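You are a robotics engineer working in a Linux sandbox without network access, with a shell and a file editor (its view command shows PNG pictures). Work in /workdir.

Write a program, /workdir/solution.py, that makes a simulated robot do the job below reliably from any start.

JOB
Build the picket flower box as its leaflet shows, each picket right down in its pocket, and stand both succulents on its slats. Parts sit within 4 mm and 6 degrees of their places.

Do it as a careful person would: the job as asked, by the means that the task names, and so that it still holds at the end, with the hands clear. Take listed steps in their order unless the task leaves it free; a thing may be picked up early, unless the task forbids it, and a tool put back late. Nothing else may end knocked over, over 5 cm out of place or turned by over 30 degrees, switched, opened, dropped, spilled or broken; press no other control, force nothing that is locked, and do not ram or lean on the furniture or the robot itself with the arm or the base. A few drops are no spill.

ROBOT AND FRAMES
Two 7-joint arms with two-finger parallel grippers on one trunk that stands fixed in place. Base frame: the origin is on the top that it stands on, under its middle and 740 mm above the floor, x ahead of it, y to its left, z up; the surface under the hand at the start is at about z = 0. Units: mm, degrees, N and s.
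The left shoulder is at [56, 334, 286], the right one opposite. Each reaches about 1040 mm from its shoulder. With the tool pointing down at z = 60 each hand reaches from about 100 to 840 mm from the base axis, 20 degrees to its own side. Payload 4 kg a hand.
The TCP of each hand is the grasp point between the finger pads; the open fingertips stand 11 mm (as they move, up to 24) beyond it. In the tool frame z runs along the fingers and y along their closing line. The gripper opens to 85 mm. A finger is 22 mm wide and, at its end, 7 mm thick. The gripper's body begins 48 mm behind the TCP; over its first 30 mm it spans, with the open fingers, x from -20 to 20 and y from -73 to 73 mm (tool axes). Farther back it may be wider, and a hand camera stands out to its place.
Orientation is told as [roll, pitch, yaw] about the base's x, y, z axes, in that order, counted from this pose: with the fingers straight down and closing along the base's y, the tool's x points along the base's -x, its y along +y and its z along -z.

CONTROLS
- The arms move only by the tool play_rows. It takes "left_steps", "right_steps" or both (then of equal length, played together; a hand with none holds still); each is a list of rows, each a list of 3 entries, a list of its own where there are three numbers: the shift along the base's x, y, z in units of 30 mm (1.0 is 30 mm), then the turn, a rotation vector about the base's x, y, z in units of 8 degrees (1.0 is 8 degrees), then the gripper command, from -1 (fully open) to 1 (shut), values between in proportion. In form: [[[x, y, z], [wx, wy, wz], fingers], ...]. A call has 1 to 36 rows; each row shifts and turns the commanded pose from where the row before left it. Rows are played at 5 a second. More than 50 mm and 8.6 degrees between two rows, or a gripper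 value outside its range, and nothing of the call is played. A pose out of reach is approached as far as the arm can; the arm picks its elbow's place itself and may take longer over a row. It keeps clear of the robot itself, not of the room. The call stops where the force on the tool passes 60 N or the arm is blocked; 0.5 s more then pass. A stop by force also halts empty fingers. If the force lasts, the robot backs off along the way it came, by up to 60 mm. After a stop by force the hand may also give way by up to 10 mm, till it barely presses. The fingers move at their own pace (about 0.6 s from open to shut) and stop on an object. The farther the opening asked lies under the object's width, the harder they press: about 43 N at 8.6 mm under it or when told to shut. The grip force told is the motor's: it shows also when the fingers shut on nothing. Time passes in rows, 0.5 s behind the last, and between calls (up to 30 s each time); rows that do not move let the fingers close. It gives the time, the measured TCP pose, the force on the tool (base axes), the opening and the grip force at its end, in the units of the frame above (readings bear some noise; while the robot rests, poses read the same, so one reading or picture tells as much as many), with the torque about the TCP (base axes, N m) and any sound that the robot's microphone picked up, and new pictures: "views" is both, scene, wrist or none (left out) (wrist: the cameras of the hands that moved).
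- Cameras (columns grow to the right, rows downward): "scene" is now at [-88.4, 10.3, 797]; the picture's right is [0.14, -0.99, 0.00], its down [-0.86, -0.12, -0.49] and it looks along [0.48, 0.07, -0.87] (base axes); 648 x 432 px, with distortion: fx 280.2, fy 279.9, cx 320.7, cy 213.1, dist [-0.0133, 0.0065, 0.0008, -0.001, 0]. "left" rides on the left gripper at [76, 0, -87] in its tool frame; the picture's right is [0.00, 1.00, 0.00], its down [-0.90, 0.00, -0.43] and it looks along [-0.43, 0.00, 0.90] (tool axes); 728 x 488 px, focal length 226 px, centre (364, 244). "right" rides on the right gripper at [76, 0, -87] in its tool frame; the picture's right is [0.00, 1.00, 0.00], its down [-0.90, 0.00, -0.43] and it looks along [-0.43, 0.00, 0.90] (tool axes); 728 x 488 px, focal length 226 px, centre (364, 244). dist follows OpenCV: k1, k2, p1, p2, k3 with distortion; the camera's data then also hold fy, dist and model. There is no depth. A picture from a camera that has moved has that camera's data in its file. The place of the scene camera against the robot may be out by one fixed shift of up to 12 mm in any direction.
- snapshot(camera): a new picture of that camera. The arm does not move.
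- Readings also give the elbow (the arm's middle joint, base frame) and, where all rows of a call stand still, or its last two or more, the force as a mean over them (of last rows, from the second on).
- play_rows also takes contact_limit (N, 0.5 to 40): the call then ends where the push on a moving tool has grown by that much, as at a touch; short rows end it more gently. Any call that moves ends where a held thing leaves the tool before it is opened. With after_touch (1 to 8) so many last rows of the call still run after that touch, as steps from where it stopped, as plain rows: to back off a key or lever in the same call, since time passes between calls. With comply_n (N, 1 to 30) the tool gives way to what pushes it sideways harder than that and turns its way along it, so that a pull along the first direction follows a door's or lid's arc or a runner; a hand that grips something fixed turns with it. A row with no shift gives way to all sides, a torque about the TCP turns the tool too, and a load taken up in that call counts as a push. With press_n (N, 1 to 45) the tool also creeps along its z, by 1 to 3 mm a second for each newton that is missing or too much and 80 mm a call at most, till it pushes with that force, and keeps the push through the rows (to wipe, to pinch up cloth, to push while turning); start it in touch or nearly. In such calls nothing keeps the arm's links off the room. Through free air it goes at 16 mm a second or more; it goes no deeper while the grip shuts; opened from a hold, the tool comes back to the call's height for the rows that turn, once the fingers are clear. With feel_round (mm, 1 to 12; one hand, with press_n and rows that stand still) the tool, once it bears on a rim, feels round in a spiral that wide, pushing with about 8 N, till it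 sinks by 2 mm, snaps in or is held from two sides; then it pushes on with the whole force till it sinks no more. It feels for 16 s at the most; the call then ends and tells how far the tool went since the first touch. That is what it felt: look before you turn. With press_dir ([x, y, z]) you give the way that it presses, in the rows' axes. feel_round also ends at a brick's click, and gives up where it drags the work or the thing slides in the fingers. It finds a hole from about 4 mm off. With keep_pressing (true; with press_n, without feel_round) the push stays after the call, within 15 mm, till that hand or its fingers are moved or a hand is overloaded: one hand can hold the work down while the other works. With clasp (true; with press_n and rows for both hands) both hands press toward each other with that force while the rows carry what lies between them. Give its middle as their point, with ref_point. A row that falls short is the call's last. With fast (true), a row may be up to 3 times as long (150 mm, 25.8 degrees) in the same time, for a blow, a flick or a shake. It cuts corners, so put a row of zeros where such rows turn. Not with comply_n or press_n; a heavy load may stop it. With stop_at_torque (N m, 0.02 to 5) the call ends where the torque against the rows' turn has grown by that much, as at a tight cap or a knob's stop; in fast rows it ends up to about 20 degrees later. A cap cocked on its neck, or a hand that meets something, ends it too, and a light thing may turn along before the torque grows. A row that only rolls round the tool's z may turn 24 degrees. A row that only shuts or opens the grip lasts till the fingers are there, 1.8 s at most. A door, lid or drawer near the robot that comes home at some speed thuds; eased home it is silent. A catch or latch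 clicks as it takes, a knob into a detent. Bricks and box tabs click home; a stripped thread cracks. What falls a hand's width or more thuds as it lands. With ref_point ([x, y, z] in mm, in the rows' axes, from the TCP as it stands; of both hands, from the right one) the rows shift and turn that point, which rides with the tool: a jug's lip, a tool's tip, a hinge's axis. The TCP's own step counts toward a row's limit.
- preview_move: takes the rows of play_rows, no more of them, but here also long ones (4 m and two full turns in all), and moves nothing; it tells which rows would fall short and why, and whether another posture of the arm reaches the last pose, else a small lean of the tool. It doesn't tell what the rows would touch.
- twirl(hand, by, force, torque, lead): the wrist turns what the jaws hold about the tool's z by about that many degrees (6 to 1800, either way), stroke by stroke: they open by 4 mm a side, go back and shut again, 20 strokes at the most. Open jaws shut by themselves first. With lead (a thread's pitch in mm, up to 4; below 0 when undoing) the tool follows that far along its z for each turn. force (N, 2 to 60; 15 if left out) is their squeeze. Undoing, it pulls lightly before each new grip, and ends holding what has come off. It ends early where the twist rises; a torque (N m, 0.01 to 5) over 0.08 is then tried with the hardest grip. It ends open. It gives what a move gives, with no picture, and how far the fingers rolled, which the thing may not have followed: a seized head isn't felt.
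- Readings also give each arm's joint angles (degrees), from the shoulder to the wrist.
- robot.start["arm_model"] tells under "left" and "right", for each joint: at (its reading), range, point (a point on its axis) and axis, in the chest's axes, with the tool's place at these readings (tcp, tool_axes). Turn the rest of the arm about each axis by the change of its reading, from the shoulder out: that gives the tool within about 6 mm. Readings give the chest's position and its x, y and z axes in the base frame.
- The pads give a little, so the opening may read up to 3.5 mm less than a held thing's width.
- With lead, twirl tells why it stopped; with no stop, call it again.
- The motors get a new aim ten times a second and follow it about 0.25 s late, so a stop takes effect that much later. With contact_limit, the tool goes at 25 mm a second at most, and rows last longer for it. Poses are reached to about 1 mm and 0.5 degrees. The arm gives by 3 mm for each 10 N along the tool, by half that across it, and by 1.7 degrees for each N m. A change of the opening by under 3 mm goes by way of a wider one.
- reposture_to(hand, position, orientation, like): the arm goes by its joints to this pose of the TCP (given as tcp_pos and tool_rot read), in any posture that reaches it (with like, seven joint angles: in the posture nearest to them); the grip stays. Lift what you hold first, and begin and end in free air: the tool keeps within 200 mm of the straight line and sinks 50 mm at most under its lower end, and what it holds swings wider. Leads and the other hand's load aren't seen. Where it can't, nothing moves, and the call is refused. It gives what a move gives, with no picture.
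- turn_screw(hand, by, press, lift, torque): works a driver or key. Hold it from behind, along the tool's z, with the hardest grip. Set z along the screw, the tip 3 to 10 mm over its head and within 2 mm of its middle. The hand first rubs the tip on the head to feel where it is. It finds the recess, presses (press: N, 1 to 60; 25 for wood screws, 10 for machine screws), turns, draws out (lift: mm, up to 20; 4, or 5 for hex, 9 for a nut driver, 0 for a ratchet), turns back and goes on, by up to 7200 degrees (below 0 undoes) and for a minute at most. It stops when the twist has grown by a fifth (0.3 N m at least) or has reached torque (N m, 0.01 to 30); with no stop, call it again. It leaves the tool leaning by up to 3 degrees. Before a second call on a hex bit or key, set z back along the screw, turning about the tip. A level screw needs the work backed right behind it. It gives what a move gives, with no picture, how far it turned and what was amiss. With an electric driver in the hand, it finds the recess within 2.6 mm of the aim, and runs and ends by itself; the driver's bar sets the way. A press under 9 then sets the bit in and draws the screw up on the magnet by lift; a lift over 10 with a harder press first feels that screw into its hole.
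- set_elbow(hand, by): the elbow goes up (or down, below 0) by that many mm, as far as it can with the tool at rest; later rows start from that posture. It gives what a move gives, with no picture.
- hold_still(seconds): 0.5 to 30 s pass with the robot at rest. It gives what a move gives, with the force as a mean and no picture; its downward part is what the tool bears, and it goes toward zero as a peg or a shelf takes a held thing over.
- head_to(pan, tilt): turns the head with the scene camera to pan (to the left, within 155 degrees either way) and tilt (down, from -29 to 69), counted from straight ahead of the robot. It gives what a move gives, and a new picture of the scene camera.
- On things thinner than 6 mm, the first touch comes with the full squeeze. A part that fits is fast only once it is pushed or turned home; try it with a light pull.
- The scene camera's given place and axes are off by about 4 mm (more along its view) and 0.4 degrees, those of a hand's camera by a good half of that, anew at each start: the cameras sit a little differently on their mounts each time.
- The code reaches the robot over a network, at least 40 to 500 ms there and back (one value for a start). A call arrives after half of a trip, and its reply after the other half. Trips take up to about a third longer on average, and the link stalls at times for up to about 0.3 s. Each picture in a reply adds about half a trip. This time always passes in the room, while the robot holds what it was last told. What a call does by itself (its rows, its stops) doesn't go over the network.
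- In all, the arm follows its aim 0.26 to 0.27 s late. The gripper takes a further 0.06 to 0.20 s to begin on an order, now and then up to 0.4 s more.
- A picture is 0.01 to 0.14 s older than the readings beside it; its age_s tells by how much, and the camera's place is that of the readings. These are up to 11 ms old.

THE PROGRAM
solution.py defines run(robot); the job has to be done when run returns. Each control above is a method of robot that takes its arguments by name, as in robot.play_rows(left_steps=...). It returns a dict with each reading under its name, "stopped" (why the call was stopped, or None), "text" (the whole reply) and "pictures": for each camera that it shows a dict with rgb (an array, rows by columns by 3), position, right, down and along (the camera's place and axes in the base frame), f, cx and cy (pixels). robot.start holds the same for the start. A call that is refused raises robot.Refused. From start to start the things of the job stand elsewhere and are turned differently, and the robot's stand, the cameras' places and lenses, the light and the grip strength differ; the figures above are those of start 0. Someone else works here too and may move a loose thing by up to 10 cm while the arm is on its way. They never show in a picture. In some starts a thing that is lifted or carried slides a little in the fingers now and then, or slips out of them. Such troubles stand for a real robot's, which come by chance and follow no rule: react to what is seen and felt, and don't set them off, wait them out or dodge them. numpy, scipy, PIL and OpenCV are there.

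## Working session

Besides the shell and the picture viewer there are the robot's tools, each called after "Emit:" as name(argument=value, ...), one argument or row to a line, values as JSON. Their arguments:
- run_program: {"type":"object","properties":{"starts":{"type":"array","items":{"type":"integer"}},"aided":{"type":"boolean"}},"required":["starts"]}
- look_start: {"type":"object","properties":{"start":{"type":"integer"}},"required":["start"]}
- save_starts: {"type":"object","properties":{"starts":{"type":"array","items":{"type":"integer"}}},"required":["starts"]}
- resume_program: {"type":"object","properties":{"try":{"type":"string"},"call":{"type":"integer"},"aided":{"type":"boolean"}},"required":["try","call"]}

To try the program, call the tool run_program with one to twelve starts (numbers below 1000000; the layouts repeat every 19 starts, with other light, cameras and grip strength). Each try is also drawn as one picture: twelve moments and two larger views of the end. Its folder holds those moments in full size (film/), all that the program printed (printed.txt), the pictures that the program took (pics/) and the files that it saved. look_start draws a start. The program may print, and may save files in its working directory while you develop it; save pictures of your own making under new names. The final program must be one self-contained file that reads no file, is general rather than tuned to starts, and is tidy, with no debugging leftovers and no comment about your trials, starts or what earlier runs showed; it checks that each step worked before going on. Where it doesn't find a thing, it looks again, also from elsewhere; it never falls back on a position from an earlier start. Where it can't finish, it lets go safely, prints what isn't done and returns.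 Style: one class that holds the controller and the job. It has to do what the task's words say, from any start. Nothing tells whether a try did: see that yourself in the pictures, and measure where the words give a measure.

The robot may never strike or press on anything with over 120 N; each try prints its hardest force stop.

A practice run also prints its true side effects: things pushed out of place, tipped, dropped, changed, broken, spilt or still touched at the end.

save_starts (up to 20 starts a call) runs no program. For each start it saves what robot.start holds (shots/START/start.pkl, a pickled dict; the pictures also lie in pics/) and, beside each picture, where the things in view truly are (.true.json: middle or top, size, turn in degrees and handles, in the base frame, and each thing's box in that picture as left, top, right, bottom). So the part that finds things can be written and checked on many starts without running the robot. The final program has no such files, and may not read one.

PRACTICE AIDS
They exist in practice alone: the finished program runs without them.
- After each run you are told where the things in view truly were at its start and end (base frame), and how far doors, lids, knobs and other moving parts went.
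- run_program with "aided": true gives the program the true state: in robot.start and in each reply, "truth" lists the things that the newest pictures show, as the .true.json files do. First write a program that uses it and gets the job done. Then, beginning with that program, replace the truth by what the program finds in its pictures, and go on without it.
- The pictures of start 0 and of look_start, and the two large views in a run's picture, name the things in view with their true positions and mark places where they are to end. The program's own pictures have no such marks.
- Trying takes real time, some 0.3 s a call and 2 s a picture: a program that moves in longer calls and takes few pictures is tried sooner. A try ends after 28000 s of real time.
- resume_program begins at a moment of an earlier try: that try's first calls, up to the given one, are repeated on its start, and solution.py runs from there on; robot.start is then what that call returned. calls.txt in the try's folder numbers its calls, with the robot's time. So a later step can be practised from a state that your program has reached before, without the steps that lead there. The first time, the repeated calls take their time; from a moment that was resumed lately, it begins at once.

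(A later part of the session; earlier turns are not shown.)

```bash
cd /workdir; ls; wc -l src/*.py dev/*.py; cat src/a_geometry.py
```

```text
dev
pics
runs
shots
solution.py
src
start0
   278 src/a_geometry.py
   189 src/b_models.py
   254 src/c_vision.py
   724 src/d_job.py
    42 dev/base.py
  1445 dev/final.py
    42 dev/fit.py
    61 dev/fitframe.py
    41 dev/lib.py
    72 dev/tail.py
    37 dev/util.py
   143 dev/v1.py
  3328 total
"""Builds the picket flower box and stands the two succulents on its slats.

Every part has a solid model. Its pose is found by matching the model's edges to the pictures;
grips and routes are chosen by testing them against the same models and the arms' joint ranges.
Lengths are in mm and angles in degrees; a pose is a 4 x 4 matrix.
"""
import contextlib
import functools
import itertools

import cv2
import numpy as np
from scipy.ndimage import gaussian_filter1d
from scipy.spatial import ConvexHull
from scipy.spatial.transform import Rotation

UP = np.array([0.0, 0.0, 1.0])


# ---------------------------------------------------------------- poses and solids

def spin(axis, degrees):
    """Pose that turns about the x, y or z axis."""
    c, s = np.cos(np.radians(degrees)), np.sin(np.radians(degrees))
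    i, j = {"x": (1, 2), "y": (2, 0), "z": (0, 1)}[axis]
    pose = np.eye(4)
    pose[i, i], pose[i, j], pose[j, i], pose[j, j] = c, -s, s, c
    return pose


def shift(x=0.0, y=0.0, z=0.0):
    pose = np.eye(4)
    pose[:3, 3] = x, y, z
    return pose


def nudge(change):
    """Pose from a shift and a rotation vector, six numbers in all."""
    pose = shift(*change[:3])
    pose[:3, :3] = cv2.Rodrigues(np.radians(np.asarray(change[3:], float)))[0]
    return pose


def inv(pose):
    back = np.eye(4)
    back[:3, :3] = pose[:3, :3].T
    back[:3, 3] = -pose[:3, :3].T @ pose[:3, 3]
    return back


def moved(pose, points):
    return np.asarray(points) @ pose[:3, :3].T + pose[:3, 3]


def placed(pose, point):
    """The pose's orientation at another point."""
    out = pose.copy()
    out[:3, 3] = point
    return out


def turn_between(a, b):
    """Rotation vector, in base axes, that takes orientation a to b."""
    return Rotation.from_matrix(b[:3, :3] @ a[:3, :3].T).as_rotvec(degrees=True)


def lean(pose):
    """Angle of the pose's z axis from the vertical line."""
    return np.degrees(np.arccos(min(1.0, abs(pose[2, 2]))))


def heading(vector):
    return np.degrees(np.arctan2(vector[1], vector[0]))


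def along(a, b, spacing):
    count = max(1, int(round(np.linalg.norm(np.subtract(b, a)) / spacing)))
    return np.add(a, np.outer((np.arange(count) + 0.5) / count, np.subtract(b, a)))


def solid(corners, spacing=3.0):
    """Convex body: its corners, its face planes, and points on its edges with the faces there."""
    corners = np.array(corners, float)
    hull = ConvexHull(corners)
    _, first, face = np.unique(np.round(hull.equations, 4) + 0.0, axis=0, return_index=True,
                               return_inverse=True)
    planes, face = hull.equations[first], face.ravel()
    points, tangents, faces = [], [], []
    for i, neighbours in enumerate(hull.neighbors):
        for k, j in enumerate(neighbours):
            if face[i] < face[j]:
                a, b = corners[np.delete(hull.simplices[i], k)]
                points.append(along(a, b, spacing))
                tangents += [(b - a) / np.linalg.norm(b - a)] * len(points[-1])
                faces += [(face[i], face[j])] * len(points[-1])
    corners = corners[hull.vertices]
    return {"corners": corners, "planes": planes, "points": np.vstack(points),
            "tangents": np.array(tangents), "faces": np.array(faces),
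            "low": corners.min(0), "high": corners.max(0)}


def block(xs, ys, zs, spacing=5.0):
    return solid(list(itertools.product(xs, ys, zs)), spacing)


def turned(profile, sides=12, spacing=8.0):
    """Convex body of revolution about z, from (radius, z) pairs."""
    angles = np.arange(sides) * 2 * np.pi / sides
    return solid([(r * np.cos(a), r * np.sin(a), z) for r, z in profile for a in angles], spacing)


def posed(bodies, pose):
    out = []
    for body in bodies:
        corners, normals = moved(pose, body["corners"]), body["planes"][:, :3] @ pose[:3, :3].T
        out.append({"corners": corners, "points": moved(pose, body["points"]),
                    "planes": np.c_[normals, body["planes"][:, 3] - normals @ pose[:3, 3]],
                    "tangents": body["tangents"] @ pose[:3, :3].T, "faces": body["faces"],
                    "low": corners.min(0), "high": corners.max(0)})
    return out


def stacked(bodies):
    """Several solids in the form that the distance and sight tests take."""
    return {"planes": np.vstack([b["planes"] for b in bodies]).astype(np.float32),
            "starts": np.cumsum([0] + [len(b["planes"]) for b in bodies[:-1]]),
            "points": np.vstack([np.vstack([b["points"], b["corners"]]) for b in bodies]),
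            "low": np.min([b["low"] for b in bodies], axis=0),
            "high": np.max([b["high"] for b in bodies], axis=0)}


def distances(points, stack):
    """Distance of each point from the nearest solid; below 0 inside one."""
    planes = stack["planes"]
    signed = planes[:, :3] @ np.asarray(points, np.float32).T + planes[:, 3:]
    return np.maximum.reduceat(signed, stack["starts"]).min(0)


def gap_between(stack, pose, bodies, limit=20.0):
    """Clearance, up to limit, between stacked solids at a pose and a list of solids."""
    points = moved(pose, stack["points"])
    low, high, back, least = points.min(0) - limit, points.max(0) + limit, inv(pose), limit
    for body in bodies:
        if (body["low"] > high).any() or (body["high"] < low).any():
            continue
        near = points[((points > body["low"] - least) & (points < body["high"] + least)).all(1)]
        if len(near):
            least = min(least, (body["planes"][:, :3] @ near.T + body["planes"][:, 3:]).max(0).min())
        theirs = moved(back, np.vstack([body["points"], body["corners"]]))
        theirs = theirs[((theirs > stack["low"] - least) & (theirs < stack["high"] + least)).all(1)]
        if len(theirs):
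            least = min(least, distances(theirs, stack).min())
    return float(least)


def first_hit(eye, rays, bodies, swell=0.0):
    """How many times its own length each ray runs until it enters a solid grown by swell."""
    nearest = np.full(len(rays), np.inf, np.float32)
    rays = np.asarray(rays, np.float32).T
    for body in bodies:
        planes = body["planes"].astype(np.float32)
        rate = planes[:, :3] @ rays
        rate[np.abs(rate) < 1e-6] = 1e-6
        cross = (swell - planes[:, :3] @ eye - planes[:, 3]).astype(np.float32)[:, None] / rate
        enter = np.where(rate < 0, cross, 0).max(0)
        leave = np.where(rate > 0, cross, np.inf).min(0)
        nearest = np.where((enter < leave) & (enter < nearest), enter, nearest)
    return nearest


# ---------------------------------------------------------------- the robot's shape and reach

SIDE = {"left": 1, "right": -1}
OTHER = {"left": "right", "right": "left"}
DOWN = np.diag([-1.0, 1.0, -1.0, 1.0])
SHOULDER = {hand: np.array([60.0, 330.0 * side, 286.0]) for hand, side in SIDE.items()}
UPPER_ARM, FOREARM, WRIST_TO_TCP, LINK_RADIUS = 420.8, 314.4, 309.5, 48.0
FULL_OPENING = 85.0


def fingertip(opening):
    """How far the fingertips stand beyond the TCP."""
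    return np.sqrt(57.5 ** 2 - (opening / 2 - 5.5) ** 2) - 33.0


def link(a, b, radius, half_width):
    ring = radius * np.array([(np.cos(t), np.sin(t)) for t in np.arange(8) * np.pi / 4])
    return solid([(x, *point) for x in (-half_width, half_width)
                  for point in np.vstack([ring + a, ring + b])], 9.0)


@functools.lru_cache(maxsize=None)
def gripper(opening):
    """Solids of a gripper at an opening, in the tool frame; the camera's housing comes last."""
    half, tip = opening / 2, fingertip(opening)
    pivot = np.array([half + 7.5, tip - 44.5])
    knuckle = pivot + (18.0, -6.5)
    crank = np.array([56.0 + 0.1 * opening, -64.0 - 0.24 * opening])
    pad = [(x, half + y, tip - z) for x in (-11, 11) for y in (0, 7) for z in (0, 37.5)]
    back = [(x, half + y, tip - z) for x in (-7.5, 7.5)
            for y, z in ((7, 5), (11, 8), (13.5, 14), (14, 40), (7, 40))]
    finger = [solid(pad, 5.0), solid(back, 6.0), link(pivot, knuckle, 6.0, 13.0),
              link(pivot, (13.2, -77.5), 6.0, 19.5), link(knuckle, crank, 6.5, 14.0),
              link(crank, (30.6, -83.5), 7.0, 10.0)]
    palm = solid([(x, side * y, z) for x in (-16, 16) for side in (-1, 1)
                  for y, z in ((17, -48), (37, -78), (37, -100))], 8.0)
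    return (finger + posed(finger, spin("z", 180))
            + [palm, turned([(39, -99), (41, -180)], spacing=15.0),
               block((30, 74), (-48, 48), (-172, -138), 12.0),
               solid([(x, y, z) for y in (-13, 13) for x, z in
                      ((66, -92), (88, -81), (99, -103), (77, -114), (35, -126), (35, -113))], 8.0)])


@functools.lru_cache(maxsize=None)
def gripper_stack(opening):
    return stacked(gripper(opening))


def posture(hand, tool):
    """Joint angles, elbow and wrist of an arm that holds the tool pose with its elbow up."""
    wrist = tool[:3, 3] - WRIST_TO_TCP * tool[:3, 2]
    line = wrist - SHOULDER[hand]
    span = np.clip(np.linalg.norm(line), UPPER_ARM - FOREARM + 1, UPPER_ARM + FOREARM - 0.01)
    bend = np.degrees(np.arccos((span ** 2 - UPPER_ARM ** 2 - FOREARM ** 2) / (2 * UPPER_ARM * FOREARM)))
    lift = np.degrees(np.arctan2(np.hypot(*line[:2]), line[2])
                      - np.arccos((UPPER_ARM ** 2 + span ** 2 - FOREARM ** 2) / (2 * UPPER_ARM * span)))
    upper = spin("z", heading(line)) @ spin("y", lift)
    rest = inv(upper @ spin("y", bend)) @ tool
    roll = heading(rest[:3, 2])
    pitch = np.degrees(np.arccos(np.clip(rest[2, 2], -1, 1)))
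    twist = heading(-(spin("y", -pitch) @ spin("z", -roll) @ rest)[:3, 0])
    side = SIDE[hand]
    joints = np.array([-side * heading(line), lift, 0.0, bend, side * roll, pitch, side * twist])
    return joints, SHOULDER[hand] + UPPER_ARM * upper[:3, 2], wrist


def tool_at(hand, joints):
    """The tool pose that belongs to joint angles given by posture."""
    side = SIDE[hand]
    return (shift(*SHOULDER[hand]) @ spin("z", -side * joints[0]) @ spin("y", joints[1]) @ shift(z=UPPER_ARM)
            @ spin("y", joints[3]) @ shift(z=FOREARM) @ spin("z", side * joints[4]) @ spin("y", joints[5])
            @ spin("z", side * joints[6] + 180) @ shift(z=WRIST_TO_TCP))


def joint_room(hand, tool):
    """Degrees left to the nearest bound of the ranges in which the arm moves calmly."""
    joints, _, wrist = posture(hand, tool)
    return min(130 - abs(joints[0]), 110 - joints[1], 140 - joints[3], joints[3] - 25, 140 - abs(joints[4]),
               112 - joints[5], joints[5] - 15, 158 - abs(joints[6]),
               (np.hypot(*(wrist - SHOULDER[hand])[:2]) - 110) / 4)


def arm_line(hand, tool, elbow):
    """The ends of an arm's links, from its foot to the gripper."""
    return np.array([SHOULDER[hand] * (1, 1, 0), SHOULDER[hand], elbow,
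                     tool[:3, 3] - WRIST_TO_TCP * tool[:3, 2], tool[:3, 3] - 170 * tool[:3, 2]])


def tube(a, b):
    ball = np.array([p for p in itertools.product((-1, 0, 1), repeat=3) if np.abs(p).sum() == 2]) * 0.8
    return solid(np.vstack([a + LINK_RADIUS * ball, b + LINK_RADIUS * ball]), 30.0)


def straight(start, end):
    """The straight way between two poses, as a function of the share of the way."""
    turn = turn_between(start, end)
    return lambda share: placed(nudge(np.r_[0, 0, 0, share * turn]) @ start,
                                start[:3, 3] + share * (end[:3, 3] - start[:3, 3]))


def paced(way, step):
    """Poses along a way, at most step apart, that set off and arrive gently."""
    marks = [way(share) for share in np.linspace(0, 1, 13)]
    pace = max(max(np.linalg.norm(b[:3, 3] - a[:3, 3]) / step, np.linalg.norm(turn_between(a, b)) / 7.5)
               for a, b in zip(marks, marks[1:]))
    count = max(1, int(np.ceil(12 * pace)))
    lengths = np.ones(count) if count < 3 else np.r_[0.4, 0.75, np.ones(count - 2), 0.7, 0.35]
    return [way(share) for share in np.cumsum(lengths) / lengths.sum()]
```

```bash
cd /workdir; cat src/b_models.py; cat src/c_vision.py
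```

```text
# ---------------------------------------------------------------- the kit

BOARD_TOP, RACK_TOP, POCKET_FLOOR, POCKET_RIM, NOTCH_SEAT, NOTCH_RIM = 12.0, 38.0, 22.0, 64.0, 66.0, 74.0
PICKET_LENGTH = {"green": 170.0, "pine": 142.0, "white": 116.0}
PICKET_WIDTH, PICKET_THICKNESS, PICKET_POINT = 50.0, 12.0, 24.0
SLAT_LENGTH, SLAT_WIDTH, SLAT_THICKNESS = 175.0, 28.0, 14.0
POT_RADIUS, POT_HEIGHT = 28.1, 57.6
RACK_Y, RACK_SLOTS = 205.0, (-71.0, -13.0, 45.0, 103.0, 161.0)
BOARD_X, BOARD_Y = (-115.0, 205.0), (-380.0, 380.0)
TABLE_X, TABLE_Y = (-385.0, 455.0), (-675.0, 675.0)
BOTH = (-1, 1)


def model(bodies, colour, foliage=(), rims_from=None):
    """What the cameras can match of a thing: points on its edges and on its faces, in mixed order.

    With rims_from, only the level edges from that height up, where the top drops away, are kept.
    """
    solids = [*bodies, *foliage]
    whole, edges, skin = stacked(solids), [], []
    for body in bodies:
        points, tangents, faces = body["points"], body["tangents"], body["faces"]
        free = distances(points, whole) > -0.2
        if rims_from is not None:
            across = np.cross(tangents, UP)
            drop = np.max([distances(points + side * across - UP, whole) for side in BOTH], axis=0)
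            free &= (points[:, 2] >= rims_from) & (np.abs(tangents[:, 2]) < 0.1) & (drop > 0.5) \
                & (distances(points + UP, whole) > -0.1)
        edges.append(np.c_[points, tangents, body["planes"][faces].reshape(-1, 8)][free])
        for face, plane in enumerate(body["planes"]):
            rim = points[(faces == face).any(1)]
            inner = rim + 0.5 * (rim.mean(0) - rim)
            inner = inner[distances(inner + 2 * plane[:3], whole) > 1.0]
            skin.append(np.c_[inner, np.tile(plane, (len(inner), 1))])
    mix = np.random.default_rng(0).permutation
    return {"bodies": solids, "stack": whole, "colour": colour, "middle": (whole["low"] + whole["high"]) / 2,
            "edges": mix(np.vstack(edges)), "skin": mix(np.vstack(skin))}


def picket(kind):
    """The origin is the middle of the foot; x runs along the width and z up to the point."""
    length, half = PICKET_LENGTH[kind], PICKET_WIDTH / 2
    shape = [(-half, 0), (half, 0), (-half, length - PICKET_POINT), (half, length - PICKET_POINT), (0, length)]
    return model([solid([(x, y * PICKET_THICKNESS / 2, z) for x, z in shape for y in BOTH], 2.5)], kind)


def slat():
    """The origin is the middle of the underside; x runs along the length."""
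    return model([block((-SLAT_LENGTH / 2, SLAT_LENGTH / 2), (-SLAT_WIDTH / 2, SLAT_WIDTH / 2),
                        (0, SLAT_THICKNESS), 2.5)], "slat")


def pot():
    """The origin is the middle of the base; z runs up to the plant."""
    return model([turned([(19.0, 0), (25.2, 44)], 32, 4.0), turned([(27.5, 44), (POT_RADIUS, POT_HEIGHT)], 32, 4.0)],
                 "clay", [turned([(24, POT_HEIGHT - 1), (24, 63), (10, 72)], 8)])


def frame():
    """The origin lies on the table under the frame's middle; y runs along its long sides."""
    def span(sign, a, b):
        return sign * a, sign * b

    def part(xs, ys, top, bottom=POCKET_FLOOR):
        return block(xs, ys, (bottom, top), 3.0)

    bodies = [part((-75.6, 75.6), (-105, 105), POCKET_FLOOR, BOARD_TOP)]
    for a in BOTH:
        bodies += [part(span(a, 75.6, 84.5), (-114, 114), POCKET_RIM, BOARD_TOP),
                   part((-75.6, 75.6), span(a, 105, 114), POCKET_RIM, BOARD_TOP),
                   part(span(a, 52, 62), (-91.5, 91.5), NOTCH_RIM),
                   part((-52, 52), span(a, 79.5, 88.5), NOTCH_SEAT),
                   part((-52, 52), span(a, 88.5, 91.5), NOTCH_RIM),
                   part((-7.9, 7.9), span(a, 79.5, 88.5), NOTCH_RIM, NOTCH_SEAT),
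                   part((-3.5, 3.5), span(a, 91.5, 105), POCKET_RIM)]
        for b in BOTH:
            bodies += [part(span(a, 62, 75.6), span(b, 25.8, 32.8), POCKET_RIM),
                       part(span(a, 62, 75.6), span(b, 84.4, 105), POCKET_RIM),
                       part(span(a, 55.1, 62), span(b, 91.5, 105), POCKET_RIM),
                       part(span(a, 38, 52), span(b, 79.5, 88.5), NOTCH_RIM, NOTCH_SEAT)]
    return model(bodies, "pine", rims_from=POCKET_RIM)


def rack():
    """The origin lies on the table, level with the frame's middle; x runs along the rack."""
    ends = [-96.5, *(x + side * 6.8 for x in RACK_SLOTS for side in BOTH), 187.0]
    bodies = [block((ends[0], ends[-1]), (a * 25.8, a * 36), (BOARD_TOP, RACK_TOP), 3.0) for a in BOTH]
    bodies += [block(xs, (-25.8, 25.8), (BOARD_TOP, RACK_TOP), 3.0) for xs in zip(ends[::2], ends[1::2])]
    return model(bodies, "pine", rims_from=RACK_TOP)


def leaflet():
    """The folded card; the origin lies on the table under its ridge, which runs along y."""
    return model([solid([(side * x, y, z) for x, z in ((96.5, 0), (1, 265)) for side in BOTH for y in (-210, 210)],
                        10.0)], None)


MODELS = {**{kind: picket(kind) for kind in PICKET_LENGTH}, "slat": slat(), "pot": pot(),
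          "frame": frame(), "rack": rack(), "leaflet": leaflet(),
          "board": model([block(BOARD_X, BOARD_Y, (0, BOARD_TOP), 10.0)], None, rims_from=BOARD_TOP)}


def resting(kind):
    """The attitudes in which a part can rest on a level surface, its middle over the origin."""
    if kind == "pot":
        turns = [np.eye(4), spin("y", 78.6)]
    elif kind == "slat":
        turns = [np.eye(4), spin("x", 90)]
    else:
        turns = [np.eye(4), spin("x", 90), spin("y", 90)]
    thing = MODELS[kind]
    return [shift(*-moved(turn, thing["middle"])[:2], -moved(turn, thing["stack"]["points"])[:, 2].min()) @ turn
            for turn in turns]


def solids_of(kind, pose):
    return posed(MODELS[kind]["bodies"], pose)


def middle_of(kind, pose):
    return pose[..., :3, :3] @ MODELS[kind]["middle"] + pose[..., :3, 3]


def seat(kind, pose, depth=0.0, away=(0, 0)):
    """A place for a part: its pose, how deep it sinks in there, and the way off a wall that guides it."""
    return {"kind": kind, "pose": pose, "depth": depth, "away": np.array([*away, 0.0])}


def leaflet_seats():
    """The places of the parts, in the order of the leaflet's steps."""
    deep, across = POCKET_RIM - POCKET_FLOOR, spin("z", 90)
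    return ([seat("slat", shift(23 * a, 0, NOTCH_SEAT) @ across, NOTCH_RIM - NOTCH_SEAT) for a in (1, -1)]
            + [seat("green", shift(68.8 * a, 0, POCKET_FLOOR) @ across, deep, (a, 0)) for a in (1, -1)]
            + [seat("pine", shift(68.8 * a, 58.6 * b, POCKET_FLOOR) @ across, deep, (a, 0))
               for b in (-1, 1) for a in (1, -1)]
            + [seat("white", shift(29.3 * a, 98.3 * b, POCKET_FLOOR), deep, (0, b)) for b in (1, -1) for a in BOTH]
            + [seat("pot", shift(0, 40 * b, NOTCH_SEAT + SLAT_THICKNESS)) for b in (1, -1)])


def rack_seats(kind):
    return [seat(kind, shift(x, RACK_Y * side, BOARD_TOP) @ spin("z", 90), RACK_TOP - BOARD_TOP)
            for side in BOTH for x in RACK_SLOTS]


def on_board(points, margin=0.0):
    return (points[..., 0] > BOARD_X[0] - margin) & (points[..., 0] < BOARD_X[1] + margin) \
        & (np.abs(points[..., 1]) < BOARD_Y[1] + margin)


RACKS = [body for side in BOTH for body in solids_of("rack", shift(y=RACK_Y * side))]
CLEATS = [block((a * 55, a * 95), (b * 85, b * 124.5), (BOARD_TOP, 24), 10.0) for a in BOTH for b in BOTH]
SURROUNDINGS = [block(TABLE_X, TABLE_Y, (-40, 0), 400.0),
                block((-900, 900), (TABLE_Y[1], TABLE_Y[1] + 300), (-40, 1200), 400.0),
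                block((TABLE_X[1], TABLE_X[1] + 300), (-1200, 900), (-40, 200), 400.0)]
BENCH = MODELS["board"]["bodies"] + RACKS + CLEATS


# ---------------------------------------------------------------- ways to hold the parts

def grips(kind):
    """Ways to hold a part, each with a cost, the tool's pose in the part's frame and the width held."""
    over = spin("x", 180)

    def grip(cost, point, turn, width, back=0.0):
        return {"cost": cost, "pose": shift(*point) @ turn @ shift(z=-back), "width": width}

    def corner(width, tilt):
        """How far the pads reach beyond the TCP in a direction that leans from the tool's axis."""
        return fingertip(width) * abs(np.cos(np.radians(tilt))) + 11 * abs(np.sin(np.radians(tilt)))

    if kind == "pot":
        return [grip(0, (0, 0, POT_HEIGHT - 5), over @ spin("y", tilt), 2 * POT_RADIUS) for tilt in range(-135, 136, 15)]
    if kind == "slat":
        return [grip(0.5 * abs(x), (x - 18 * np.sin(np.radians(tilt)), 0, corner(SLAT_WIDTH, tilt) + 2.5),
                     over @ spin("y", tilt), SLAT_WIDTH) for x in range(-60, 61, 10) for tilt in range(-36, 37, 12)]
    length, edgewise = PICKET_LENGTH[kind], spin("z", 90) @ over
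    sideways = [side * tilt for side in BOTH for tilt in range(45, 136, 15)]
    return ([grip(0, (0, 0, length - 22), over @ spin("y", tilt), PICKET_THICKNESS) for tilt in range(-36, 37, 12)]
            + [grip(40, (0, 0, z), over @ spin("y", tilt), PICKET_THICKNESS, 12.0)
               for z in (length - 35, length / 2, 25) for tilt in sideways]
            + [grip(50 + 0.2 * abs(length - 45 - z), (0, 0, z), edgewise @ spin("y", tilt), PICKET_WIDTH,
                    (corner(PICKET_WIDTH, 90 - abs(tilt)) - 4) / abs(np.sin(np.radians(tilt))))
               for z in (length - 45, length / 2, 25) for tilt in sideways])


KINDS = ("green", "pine", "white", "slat", "pot")
GRIPS = {kind: grips(kind) for kind in KINDS}
SYMMETRIES = {kind: [spin("z", yaw) for yaw in range(0, 360, 15 if kind == "pot" else 180)] for kind in KINDS}

# ---------------------------------------------------------------- pictures

EDGE_CONTRAST = 0.012
# Log ratios of red and of blue to green, against the frame's wood; their tolerance; the least brightness.
COLOURS = {"green": (-0.48, -0.10, 0.15, -1.5), "pine": (-0.02, 0.0, 0.065, -0.7),
           "slat": (-0.06, 0.055, 0.06, -0.6), "white": (-0.13, 0.17, 0.06, -0.15),
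           "clay": (0.31, 0.0, 0.15, -1.5)}


def make_view(picture, screens=()):
    """A picture with its camera; screens are solids of the robot that stand in its way."""
    pose = shift(*picture["position"])
    pose[:3, :3] = Rotation.from_matrix(
        np.array([picture["right"], picture["down"], picture["along"]], float).T).as_matrix()
    return {"given": pose, "pose": pose, "screens": list(screens),
            "focal": np.array([picture["f"], picture.get("fy", picture["f"])], float),
            "centre": np.array([picture["cx"], picture["cy"]], float),
            "radial": np.array(picture.get("dist", (0, 0))[:2], float),
            "image": np.sqrt(np.asarray(picture["rgb"], np.float32) / 255)}


def project(view, points):
    """Pixels of points, and their depths; the depth is infinite where they miss the picture."""
    local = moved(inv(view["pose"]), points)
    depth = local[..., 2]
    flat = local[..., :2] / np.maximum(depth, 1.0)[..., None]
    squared = np.minimum((flat ** 2).sum(-1, keepdims=True), 4.0)
    pixels = flat * (1 + squared * (view["radial"][0] + squared * view["radial"][1])) * view["focal"] \
        + view["centre"]
    height, width = view["image"].shape[:2]
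    inside = (depth > 20) & ((pixels > 4) & (pixels < (width - 5, height - 5))).all(-1)
    return pixels, np.where(inside, depth, np.inf)


def showing(edges, eyes):
    """Which edge points form a visible crease or the outline, for eyes in the thing's frame."""
    a, b = (eyes @ edges[:, k:k + 3].T + edges[:, k + 3] for k in (6, 10))
    steep = 0.06 * np.linalg.norm(eyes, axis=-1, keepdims=True)
    sharp = (edges[:, 6:9] * edges[:, 10:13]).sum(1) < 0.8
    return ((a > 0) != (b > 0)) | ((a > steep) & (b > steep) & sharp)


def visible_edges(view, thing, pose, others):
    """Indices of the thing's edge points that the camera can see."""
    eye = moved(inv(pose), view["pose"][:3, 3])
    index = np.flatnonzero(showing(thing["edges"], eye))
    index = index[first_hit(eye, thing["edges"][index, :3] - eye, thing["bodies"], -0.4) > 1]
    points, eye = moved(pose, thing["edges"][index, :3]), view["pose"][:3, 3]
    return index[np.isfinite(project(view, points)[1]) & (first_hit(eye, points - eye, others, -0.3) > 1)
                 & (first_hit(eye, points - eye, view["screens"], 1.0) > 1)]


def match_edges(view, points, tangents, reach):
    """Pixel offsets, along the normals, from model edges to the picture's nearest clear edges."""
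    pixels = project(view, points)[0]
    ahead = project(view, points + tangents)[0] - pixels
    ahead /= np.linalg.norm(ahead, axis=1, keepdims=True) + 1e-9
    normals = ahead[:, ::-1] * (-1, 1)
    steps = np.arange(-reach - 1.5, reach + 1.51, 0.25)
    profile = 0
    for sideways in (-1.2, 0.0, 1.2):
        grid = (pixels[:, None] + steps[:, None] * normals[:, None] + sideways * ahead[:, None]).astype(np.float32)
        profile = profile + cv2.remap(view["image"], grid, None, cv2.INTER_CUBIC, borderMode=cv2.BORDER_REPLICATE)
    slope = np.linalg.norm(gaussian_filter1d(profile, 2.4, axis=1, order=1), axis=2) * 4 / 3
    peak = (slope >= np.roll(slope, 1, 1)) & (slope > np.roll(slope, -1, 1)) & (np.abs(steps) <= reach)
    merit = np.where(peak & (slope > EDGE_CONTRAST), slope * np.exp(-0.5 * (steps / (0.6 * reach)) ** 2), 0)
    best, rows = merit.argmax(1).clip(1, len(steps) - 2), np.arange(len(points))
    a, b, c = (slope[rows, best + k] for k in (-1, 0, 1))
    offsets = steps[best] + 0.125 * (a - c) / np.minimum(a - 2 * b + c, -1e-9)
    return np.where(merit.max(1) > 0, offsets, np.nan), normals


def fit(thing, pose, views, others, spread, axes=np.eye(4), reaches=(5, 3, 2, 1.5, 1.5), camera_spread=None):
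    """Moves the thing's model onto the pictures' edges.

    spread holds the likely errors of the pose: three shifts and three turns, in the given axes.
    With camera_spread the mount of the camera that took all the views is corrected as well.
    Returns the pose, the share of visible edge points that match, and the share that is visible.
    """
    scale = np.r_[spread, np.zeros(6) if camera_spread is None else camera_spread]
    total, support, seen = np.zeros(12), 0.0, 0.0
    for reach in reaches:
        slopes, errors, count = [], [], 0
        for view in views:
            edges = thing["edges"][visible_edges(view, thing, pose, others)]
            count += len(edges)
            if len(edges) < 3:
                continue
            points = moved(pose, edges[:, :3])
            offsets, normals = match_edges(view, points, edges[:, 3:6] @ pose[:3, :3].T, reach)
            good = np.isfinite(offsets)
            points, normals = points[good], normals[good] * view["focal"]
            local = moved(inv(view["pose"]), points)
            pull = np.c_[normals, -(normals * local[:, :2]).sum(1) / local[:, 2]] / local[:, 2:]
            world = pull @ view["pose"][:3, :3].T
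            slopes.append(np.c_[world @ axes[:3, :3], np.radians(np.cross(points - pose[:3, 3], world)) @ axes[:3, :3],
                                -pull, np.radians(np.cross(pull, local))] * scale)
            errors.append(offsets[good])
        if not errors:
            return pose, 0.0, 0.0
        slopes, errors, step = np.vstack(slopes), np.concatenate(errors), np.zeros(12)
        for _ in range(5):
            weights = 1 / (1 + ((errors - slopes @ step) / (0.3 * reach)) ** 2)
            weighted = slopes.T * weights * 0.5
            step = np.linalg.solve(weighted @ slopes + np.eye(12), weighted @ errors - total)
        total += step
        change = step * scale
        pose = placed(nudge(np.r_[0, 0, 0, axes[:3, :3] @ change[3:6]]) @ pose, pose[:3, 3] + axes[:3, :3] @ change[:3])
        for view in views:
            view["pose"] = view["pose"] @ nudge(change[6:])
        support = (np.abs(errors - slopes @ step) < 1.0).sum() / count
        seen = count / sum(showing(thing["edges"], moved(inv(pose), v["pose"][:3, 3])).sum() for v in views)
    return pose, float(support), float(seen)


def skin_colours(view, thing, pose, others):
    """Log colours of the thing's faces where the camera can see them."""
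    eye = view["pose"][:3, 3]
    local = moved(inv(pose), eye)
    skin = thing["skin"][thing["skin"][:, 3:6] @ local + thing["skin"][:, 6] > 0.15 * np.linalg.norm(local)]
    points = moved(pose, skin[:, :3])
    pixels, depth = project(view, points)
    u, v = np.round(pixels[np.isfinite(depth) & (first_hit(eye, points - eye, [*others, *view["screens"]], 1.0) > 1)]
                    ).astype(int).T
    return log_colours(view)[v, u]


def log_colours(view):
    if "logs" not in view:
        logs = 2 * np.log(cv2.GaussianBlur(view["image"], (0, 0), 0.8) + 0.01)
        view["logs"] = np.dstack([logs[..., 0] - logs[..., 1], logs[..., 2] - logs[..., 1], logs[..., 1]])
    return view["logs"]


def likeness(view, logs, colour):
    """How well log colours agree with a named colour, from 0 to 1."""
    red, blue, tolerance, floor = COLOURS[colour]
    logs = logs - view["wood"]
    off = ((logs[..., 0] - red) ** 2 + (logs[..., 1] - blue) ** 2) / tolerance ** 2
    return np.clip(1.5 - 0.6 * off, 0, 1) * np.clip(1 + 5 * (logs[..., 2] - floor), 0, 1)


def edge_runs(view):
    """For eight directions, how clearly an edge runs that way near each pixel."""
    if "runs" not in view:
        smooth = cv2.GaussianBlur(view["image"], (0, 0), 0.7)
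        du, dv = (cv2.Sobel(smooth, cv2.CV_32F, k, 1 - k, scale=1 / 8) for k in (1, 0))
        slopes = [np.linalg.norm(dv * float(np.cos(a)) - du * float(np.sin(a)), axis=2) for a in np.arange(8) * np.pi / 8]
        runs = [np.clip((slopes[k] - 1.5 * slopes[k - 4]) / (2 * EDGE_CONTRAST) - 0.15, 0, 1) for k in range(8)]
        view["runs"] = np.array([cv2.GaussianBlur(run, (0, 0), 1.3) * 1.3 for run in runs]).clip(0, 1)
    return view["runs"]


def depth_map(view, bodies):
    """Depth of the nearest solid, for every fourth pixel."""
    height, width = view["image"].shape[:2]
    flat = (np.dstack(np.meshgrid(np.arange(1.5, width + 2, 4), np.arange(1.5, height + 2, 4)))
            - view["centre"]) / view["focal"]
    rays = np.dstack([flat, np.ones(flat.shape[:2])]).reshape(-1, 3) @ view["pose"][:3, :3].T
    return first_hit(view["pose"][:3, 3], rays, [*bodies, *view["screens"]]).reshape(flat.shape[:2])


def rate(thing, poses, view, depths, tint, detail=60):
    """For many poses of a thing, how far the picture's edges and colours speak for each."""
    eyes = np.einsum("nji,nj->ni", poses[:, :3, :3], view["pose"][:3, 3] - poses[:, :3, 3])

    def sample(points):
        pixels, depth = project(view, points @ poses[:, :3, :3].transpose(0, 2, 1) + poses[:, None, :3, 3])
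        u, v = np.moveaxis(np.where(np.isfinite(depth)[..., None], pixels + 0.5, 0).astype(int), -1, 0)
        return pixels, u, v, np.isfinite(depth) & (depth < depths[v // 4, u // 4] + 8)

    edges = thing["edges"][:detail * (3 if thing["colour"] == "clay" else 1)]
    facing = showing(edges, eyes)
    pixels, u, v, seen = sample(edges[:, :3])
    ahead = sample(edges[:, :3] + edges[:, 3:6])[0] - pixels
    way = np.round(np.arctan2(ahead[..., 1], ahead[..., 0]) * 8 / np.pi).astype(int) % 8
    merit = ((edge_runs(view)[way, v, u] - 0.3) * (facing & seen)).sum(1) / facing.sum(1).clip(1)
    if tint is not None:
        outward = edges[:, :3] - thing["middle"]
        outward -= edges[:, 3:6] * (outward * edges[:, 3:6]).sum(1, keepdims=True)
        outline = (eyes @ edges[:, 6:9].T + edges[:, 9] > 0) != (eyes @ edges[:, 10:13].T + edges[:, 13] > 0)
        _, u, v, seen = sample(edges[:, :3] + 7 * outward / np.linalg.norm(outward, axis=1, keepdims=True))
        spill = tint[v, u] * (outline & seen & np.isinf(depths[v // 4, u // 4]))
        merit -= 0.5 * spill.sum(1) / outline.sum(1).clip(1) * (thing["colour"] != "white")
        skin = thing["skin"][:detail]
        facing = eyes @ skin[:, 3:6].T + skin[:, 6] > 0.15 * np.linalg.norm(eyes, axis=1, keepdims=True)
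        _, u, v, seen = sample(skin[:, :3])
        merit += ((tint[v, u] - 0.6) * (facing & seen)).sum(1) / facing.sum(1).clip(1)
    return merit


def search(thing, seeds, views, others, spread):
    """The best distinct poses near the seeds, by random steps that shrink; spread is in base axes."""
    maps = [(view, depth_map(view, others),
             thing["colour"] and likeness(view, log_colours(view), thing["colour"])) for view in views]
    chance = np.random.default_rng(1)

    def leaders(poses, detail, keep):
        merit = np.concatenate([sum(rate(thing, batch, *m, detail) for m in maps) / len(maps)
                                for batch in np.array_split(poses, len(poses) // 3000 + 1)])
        order = np.argsort(-merit)
        cells = np.c_[(poses[:, :3, :3] @ thing["middle"] + poses[:, :3, 3]) // 15,
                      np.round(1.5 * poses[:, :3, 2]), np.round(2 * np.abs(poses[:, :3, 0]) * (thing["colour"] != "clay"))]
        order = order[np.sort(np.unique(cells[order], axis=0, return_index=True)[1])[:keep]]
        return poses[order], merit[order]

    poses, merit = leaders(seeds, 30, 150)
    for size, keep in ((1.0, 80), (0.6, 50), (0.35, 30), (0.2, 30)):
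        tries = np.repeat(poses, 30, axis=0)
        steps = chance.normal(size=(len(tries), 6)) * spread * size
        steps[::30] = 0
        middles = tries[:, :3, :3] @ thing["middle"] + tries[:, :3, 3]
        tries[:, :3, :3] = Rotation.from_rotvec(steps[:, 3:], degrees=True).as_matrix() @ tries[:, :3, :3]
        tries[:, :3, 3] = middles + steps[:, :3] - tries[:, :3, :3] @ thing["middle"]
        poses, merit = leaders(tries, 90, keep)
    return list(zip(poses, merit))


def grid_poses(attitudes, xs, ys, yaws):
    """Every attitude, turned by every yaw, at every point of a grid."""
    turns = np.array([spin("z", yaw) @ attitude for attitude in attitudes for yaw in yaws])
    places = np.array([(x, y, 0.0) for x in xs for y in ys])
    poses = np.tile(turns, (len(places), 1, 1))
    poses[:, :3, 3] += np.repeat(places, len(turns), axis=0)
    return poses


def picket_ends(kind, pose, view, tool):
    """Pose of a picket held by its faces, from where its foot and its point end in the picture.

    The camera sees such a picket edge-on, along the picture's middle column. The picket is taken
    to have slid downwards and swung about the pads.
    """
    corners = moved(inv(tool) @ pose, np.unique(MODELS[kind]["bodies"][0]["corners"] * (1, 0, 1), axis=0))
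    slides, swings = np.arange(-6, 26, 0.25), np.arange(-14, 14, 0.1)
    turns = np.array([shift(z=6) @ spin("y", swing) @ shift(z=-6) for swing in swings])
    down = -tool[2, :3] * (1, 0, 1)
    points = corners @ turns[:, :3, :3].transpose(0, 2, 1) + turns[:, None, :3, 3] + slides[:, None, None, None] * down
    rows = np.sort(project(view, moved(tool, points))[0][..., 1], axis=-1)
    column = project(view, moved(tool, corners))[0][:, 0].mean()
    marks = np.arange(0, len(view["image"]), 0.25, dtype=np.float32)
    grid = np.dstack(np.meshgrid(column + np.arange(-2.5, 3), marks)).astype(np.float32)
    profile = cv2.remap(view["image"], grid, None, cv2.INTER_CUBIC, borderMode=cv2.BORDER_REPLICATE).mean(1)
    slope = 4 * np.linalg.norm(gaussian_filter1d(profile, 3.2, axis=0, order=1), axis=1)
    strength = slope / (slope + 0.05)
    peaks = (slope >= np.roll(slope, 1)) & (slope > np.roll(slope, -1))
    crossed = np.cumsum(np.clip(slope / 0.03 - 1, 0, 1) * peaks)
    first, last = rows[..., 0], rows[..., -1]
    merit = np.interp(first, marks, strength) + np.interp(last, marks, strength) \
        - 0.5 * (np.interp(last - 1.5, marks, crossed) - np.interp(first + 1.5, marks, crossed)) \
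        - 0.01 * np.abs(slides)[:, None] - 0.04 * np.abs(swings)
    i, j = np.unravel_index(merit.argmax(), merit.shape)
    return tool @ shift(*slides[i] * down) @ turns[j] @ inv(tool) @ pose
```

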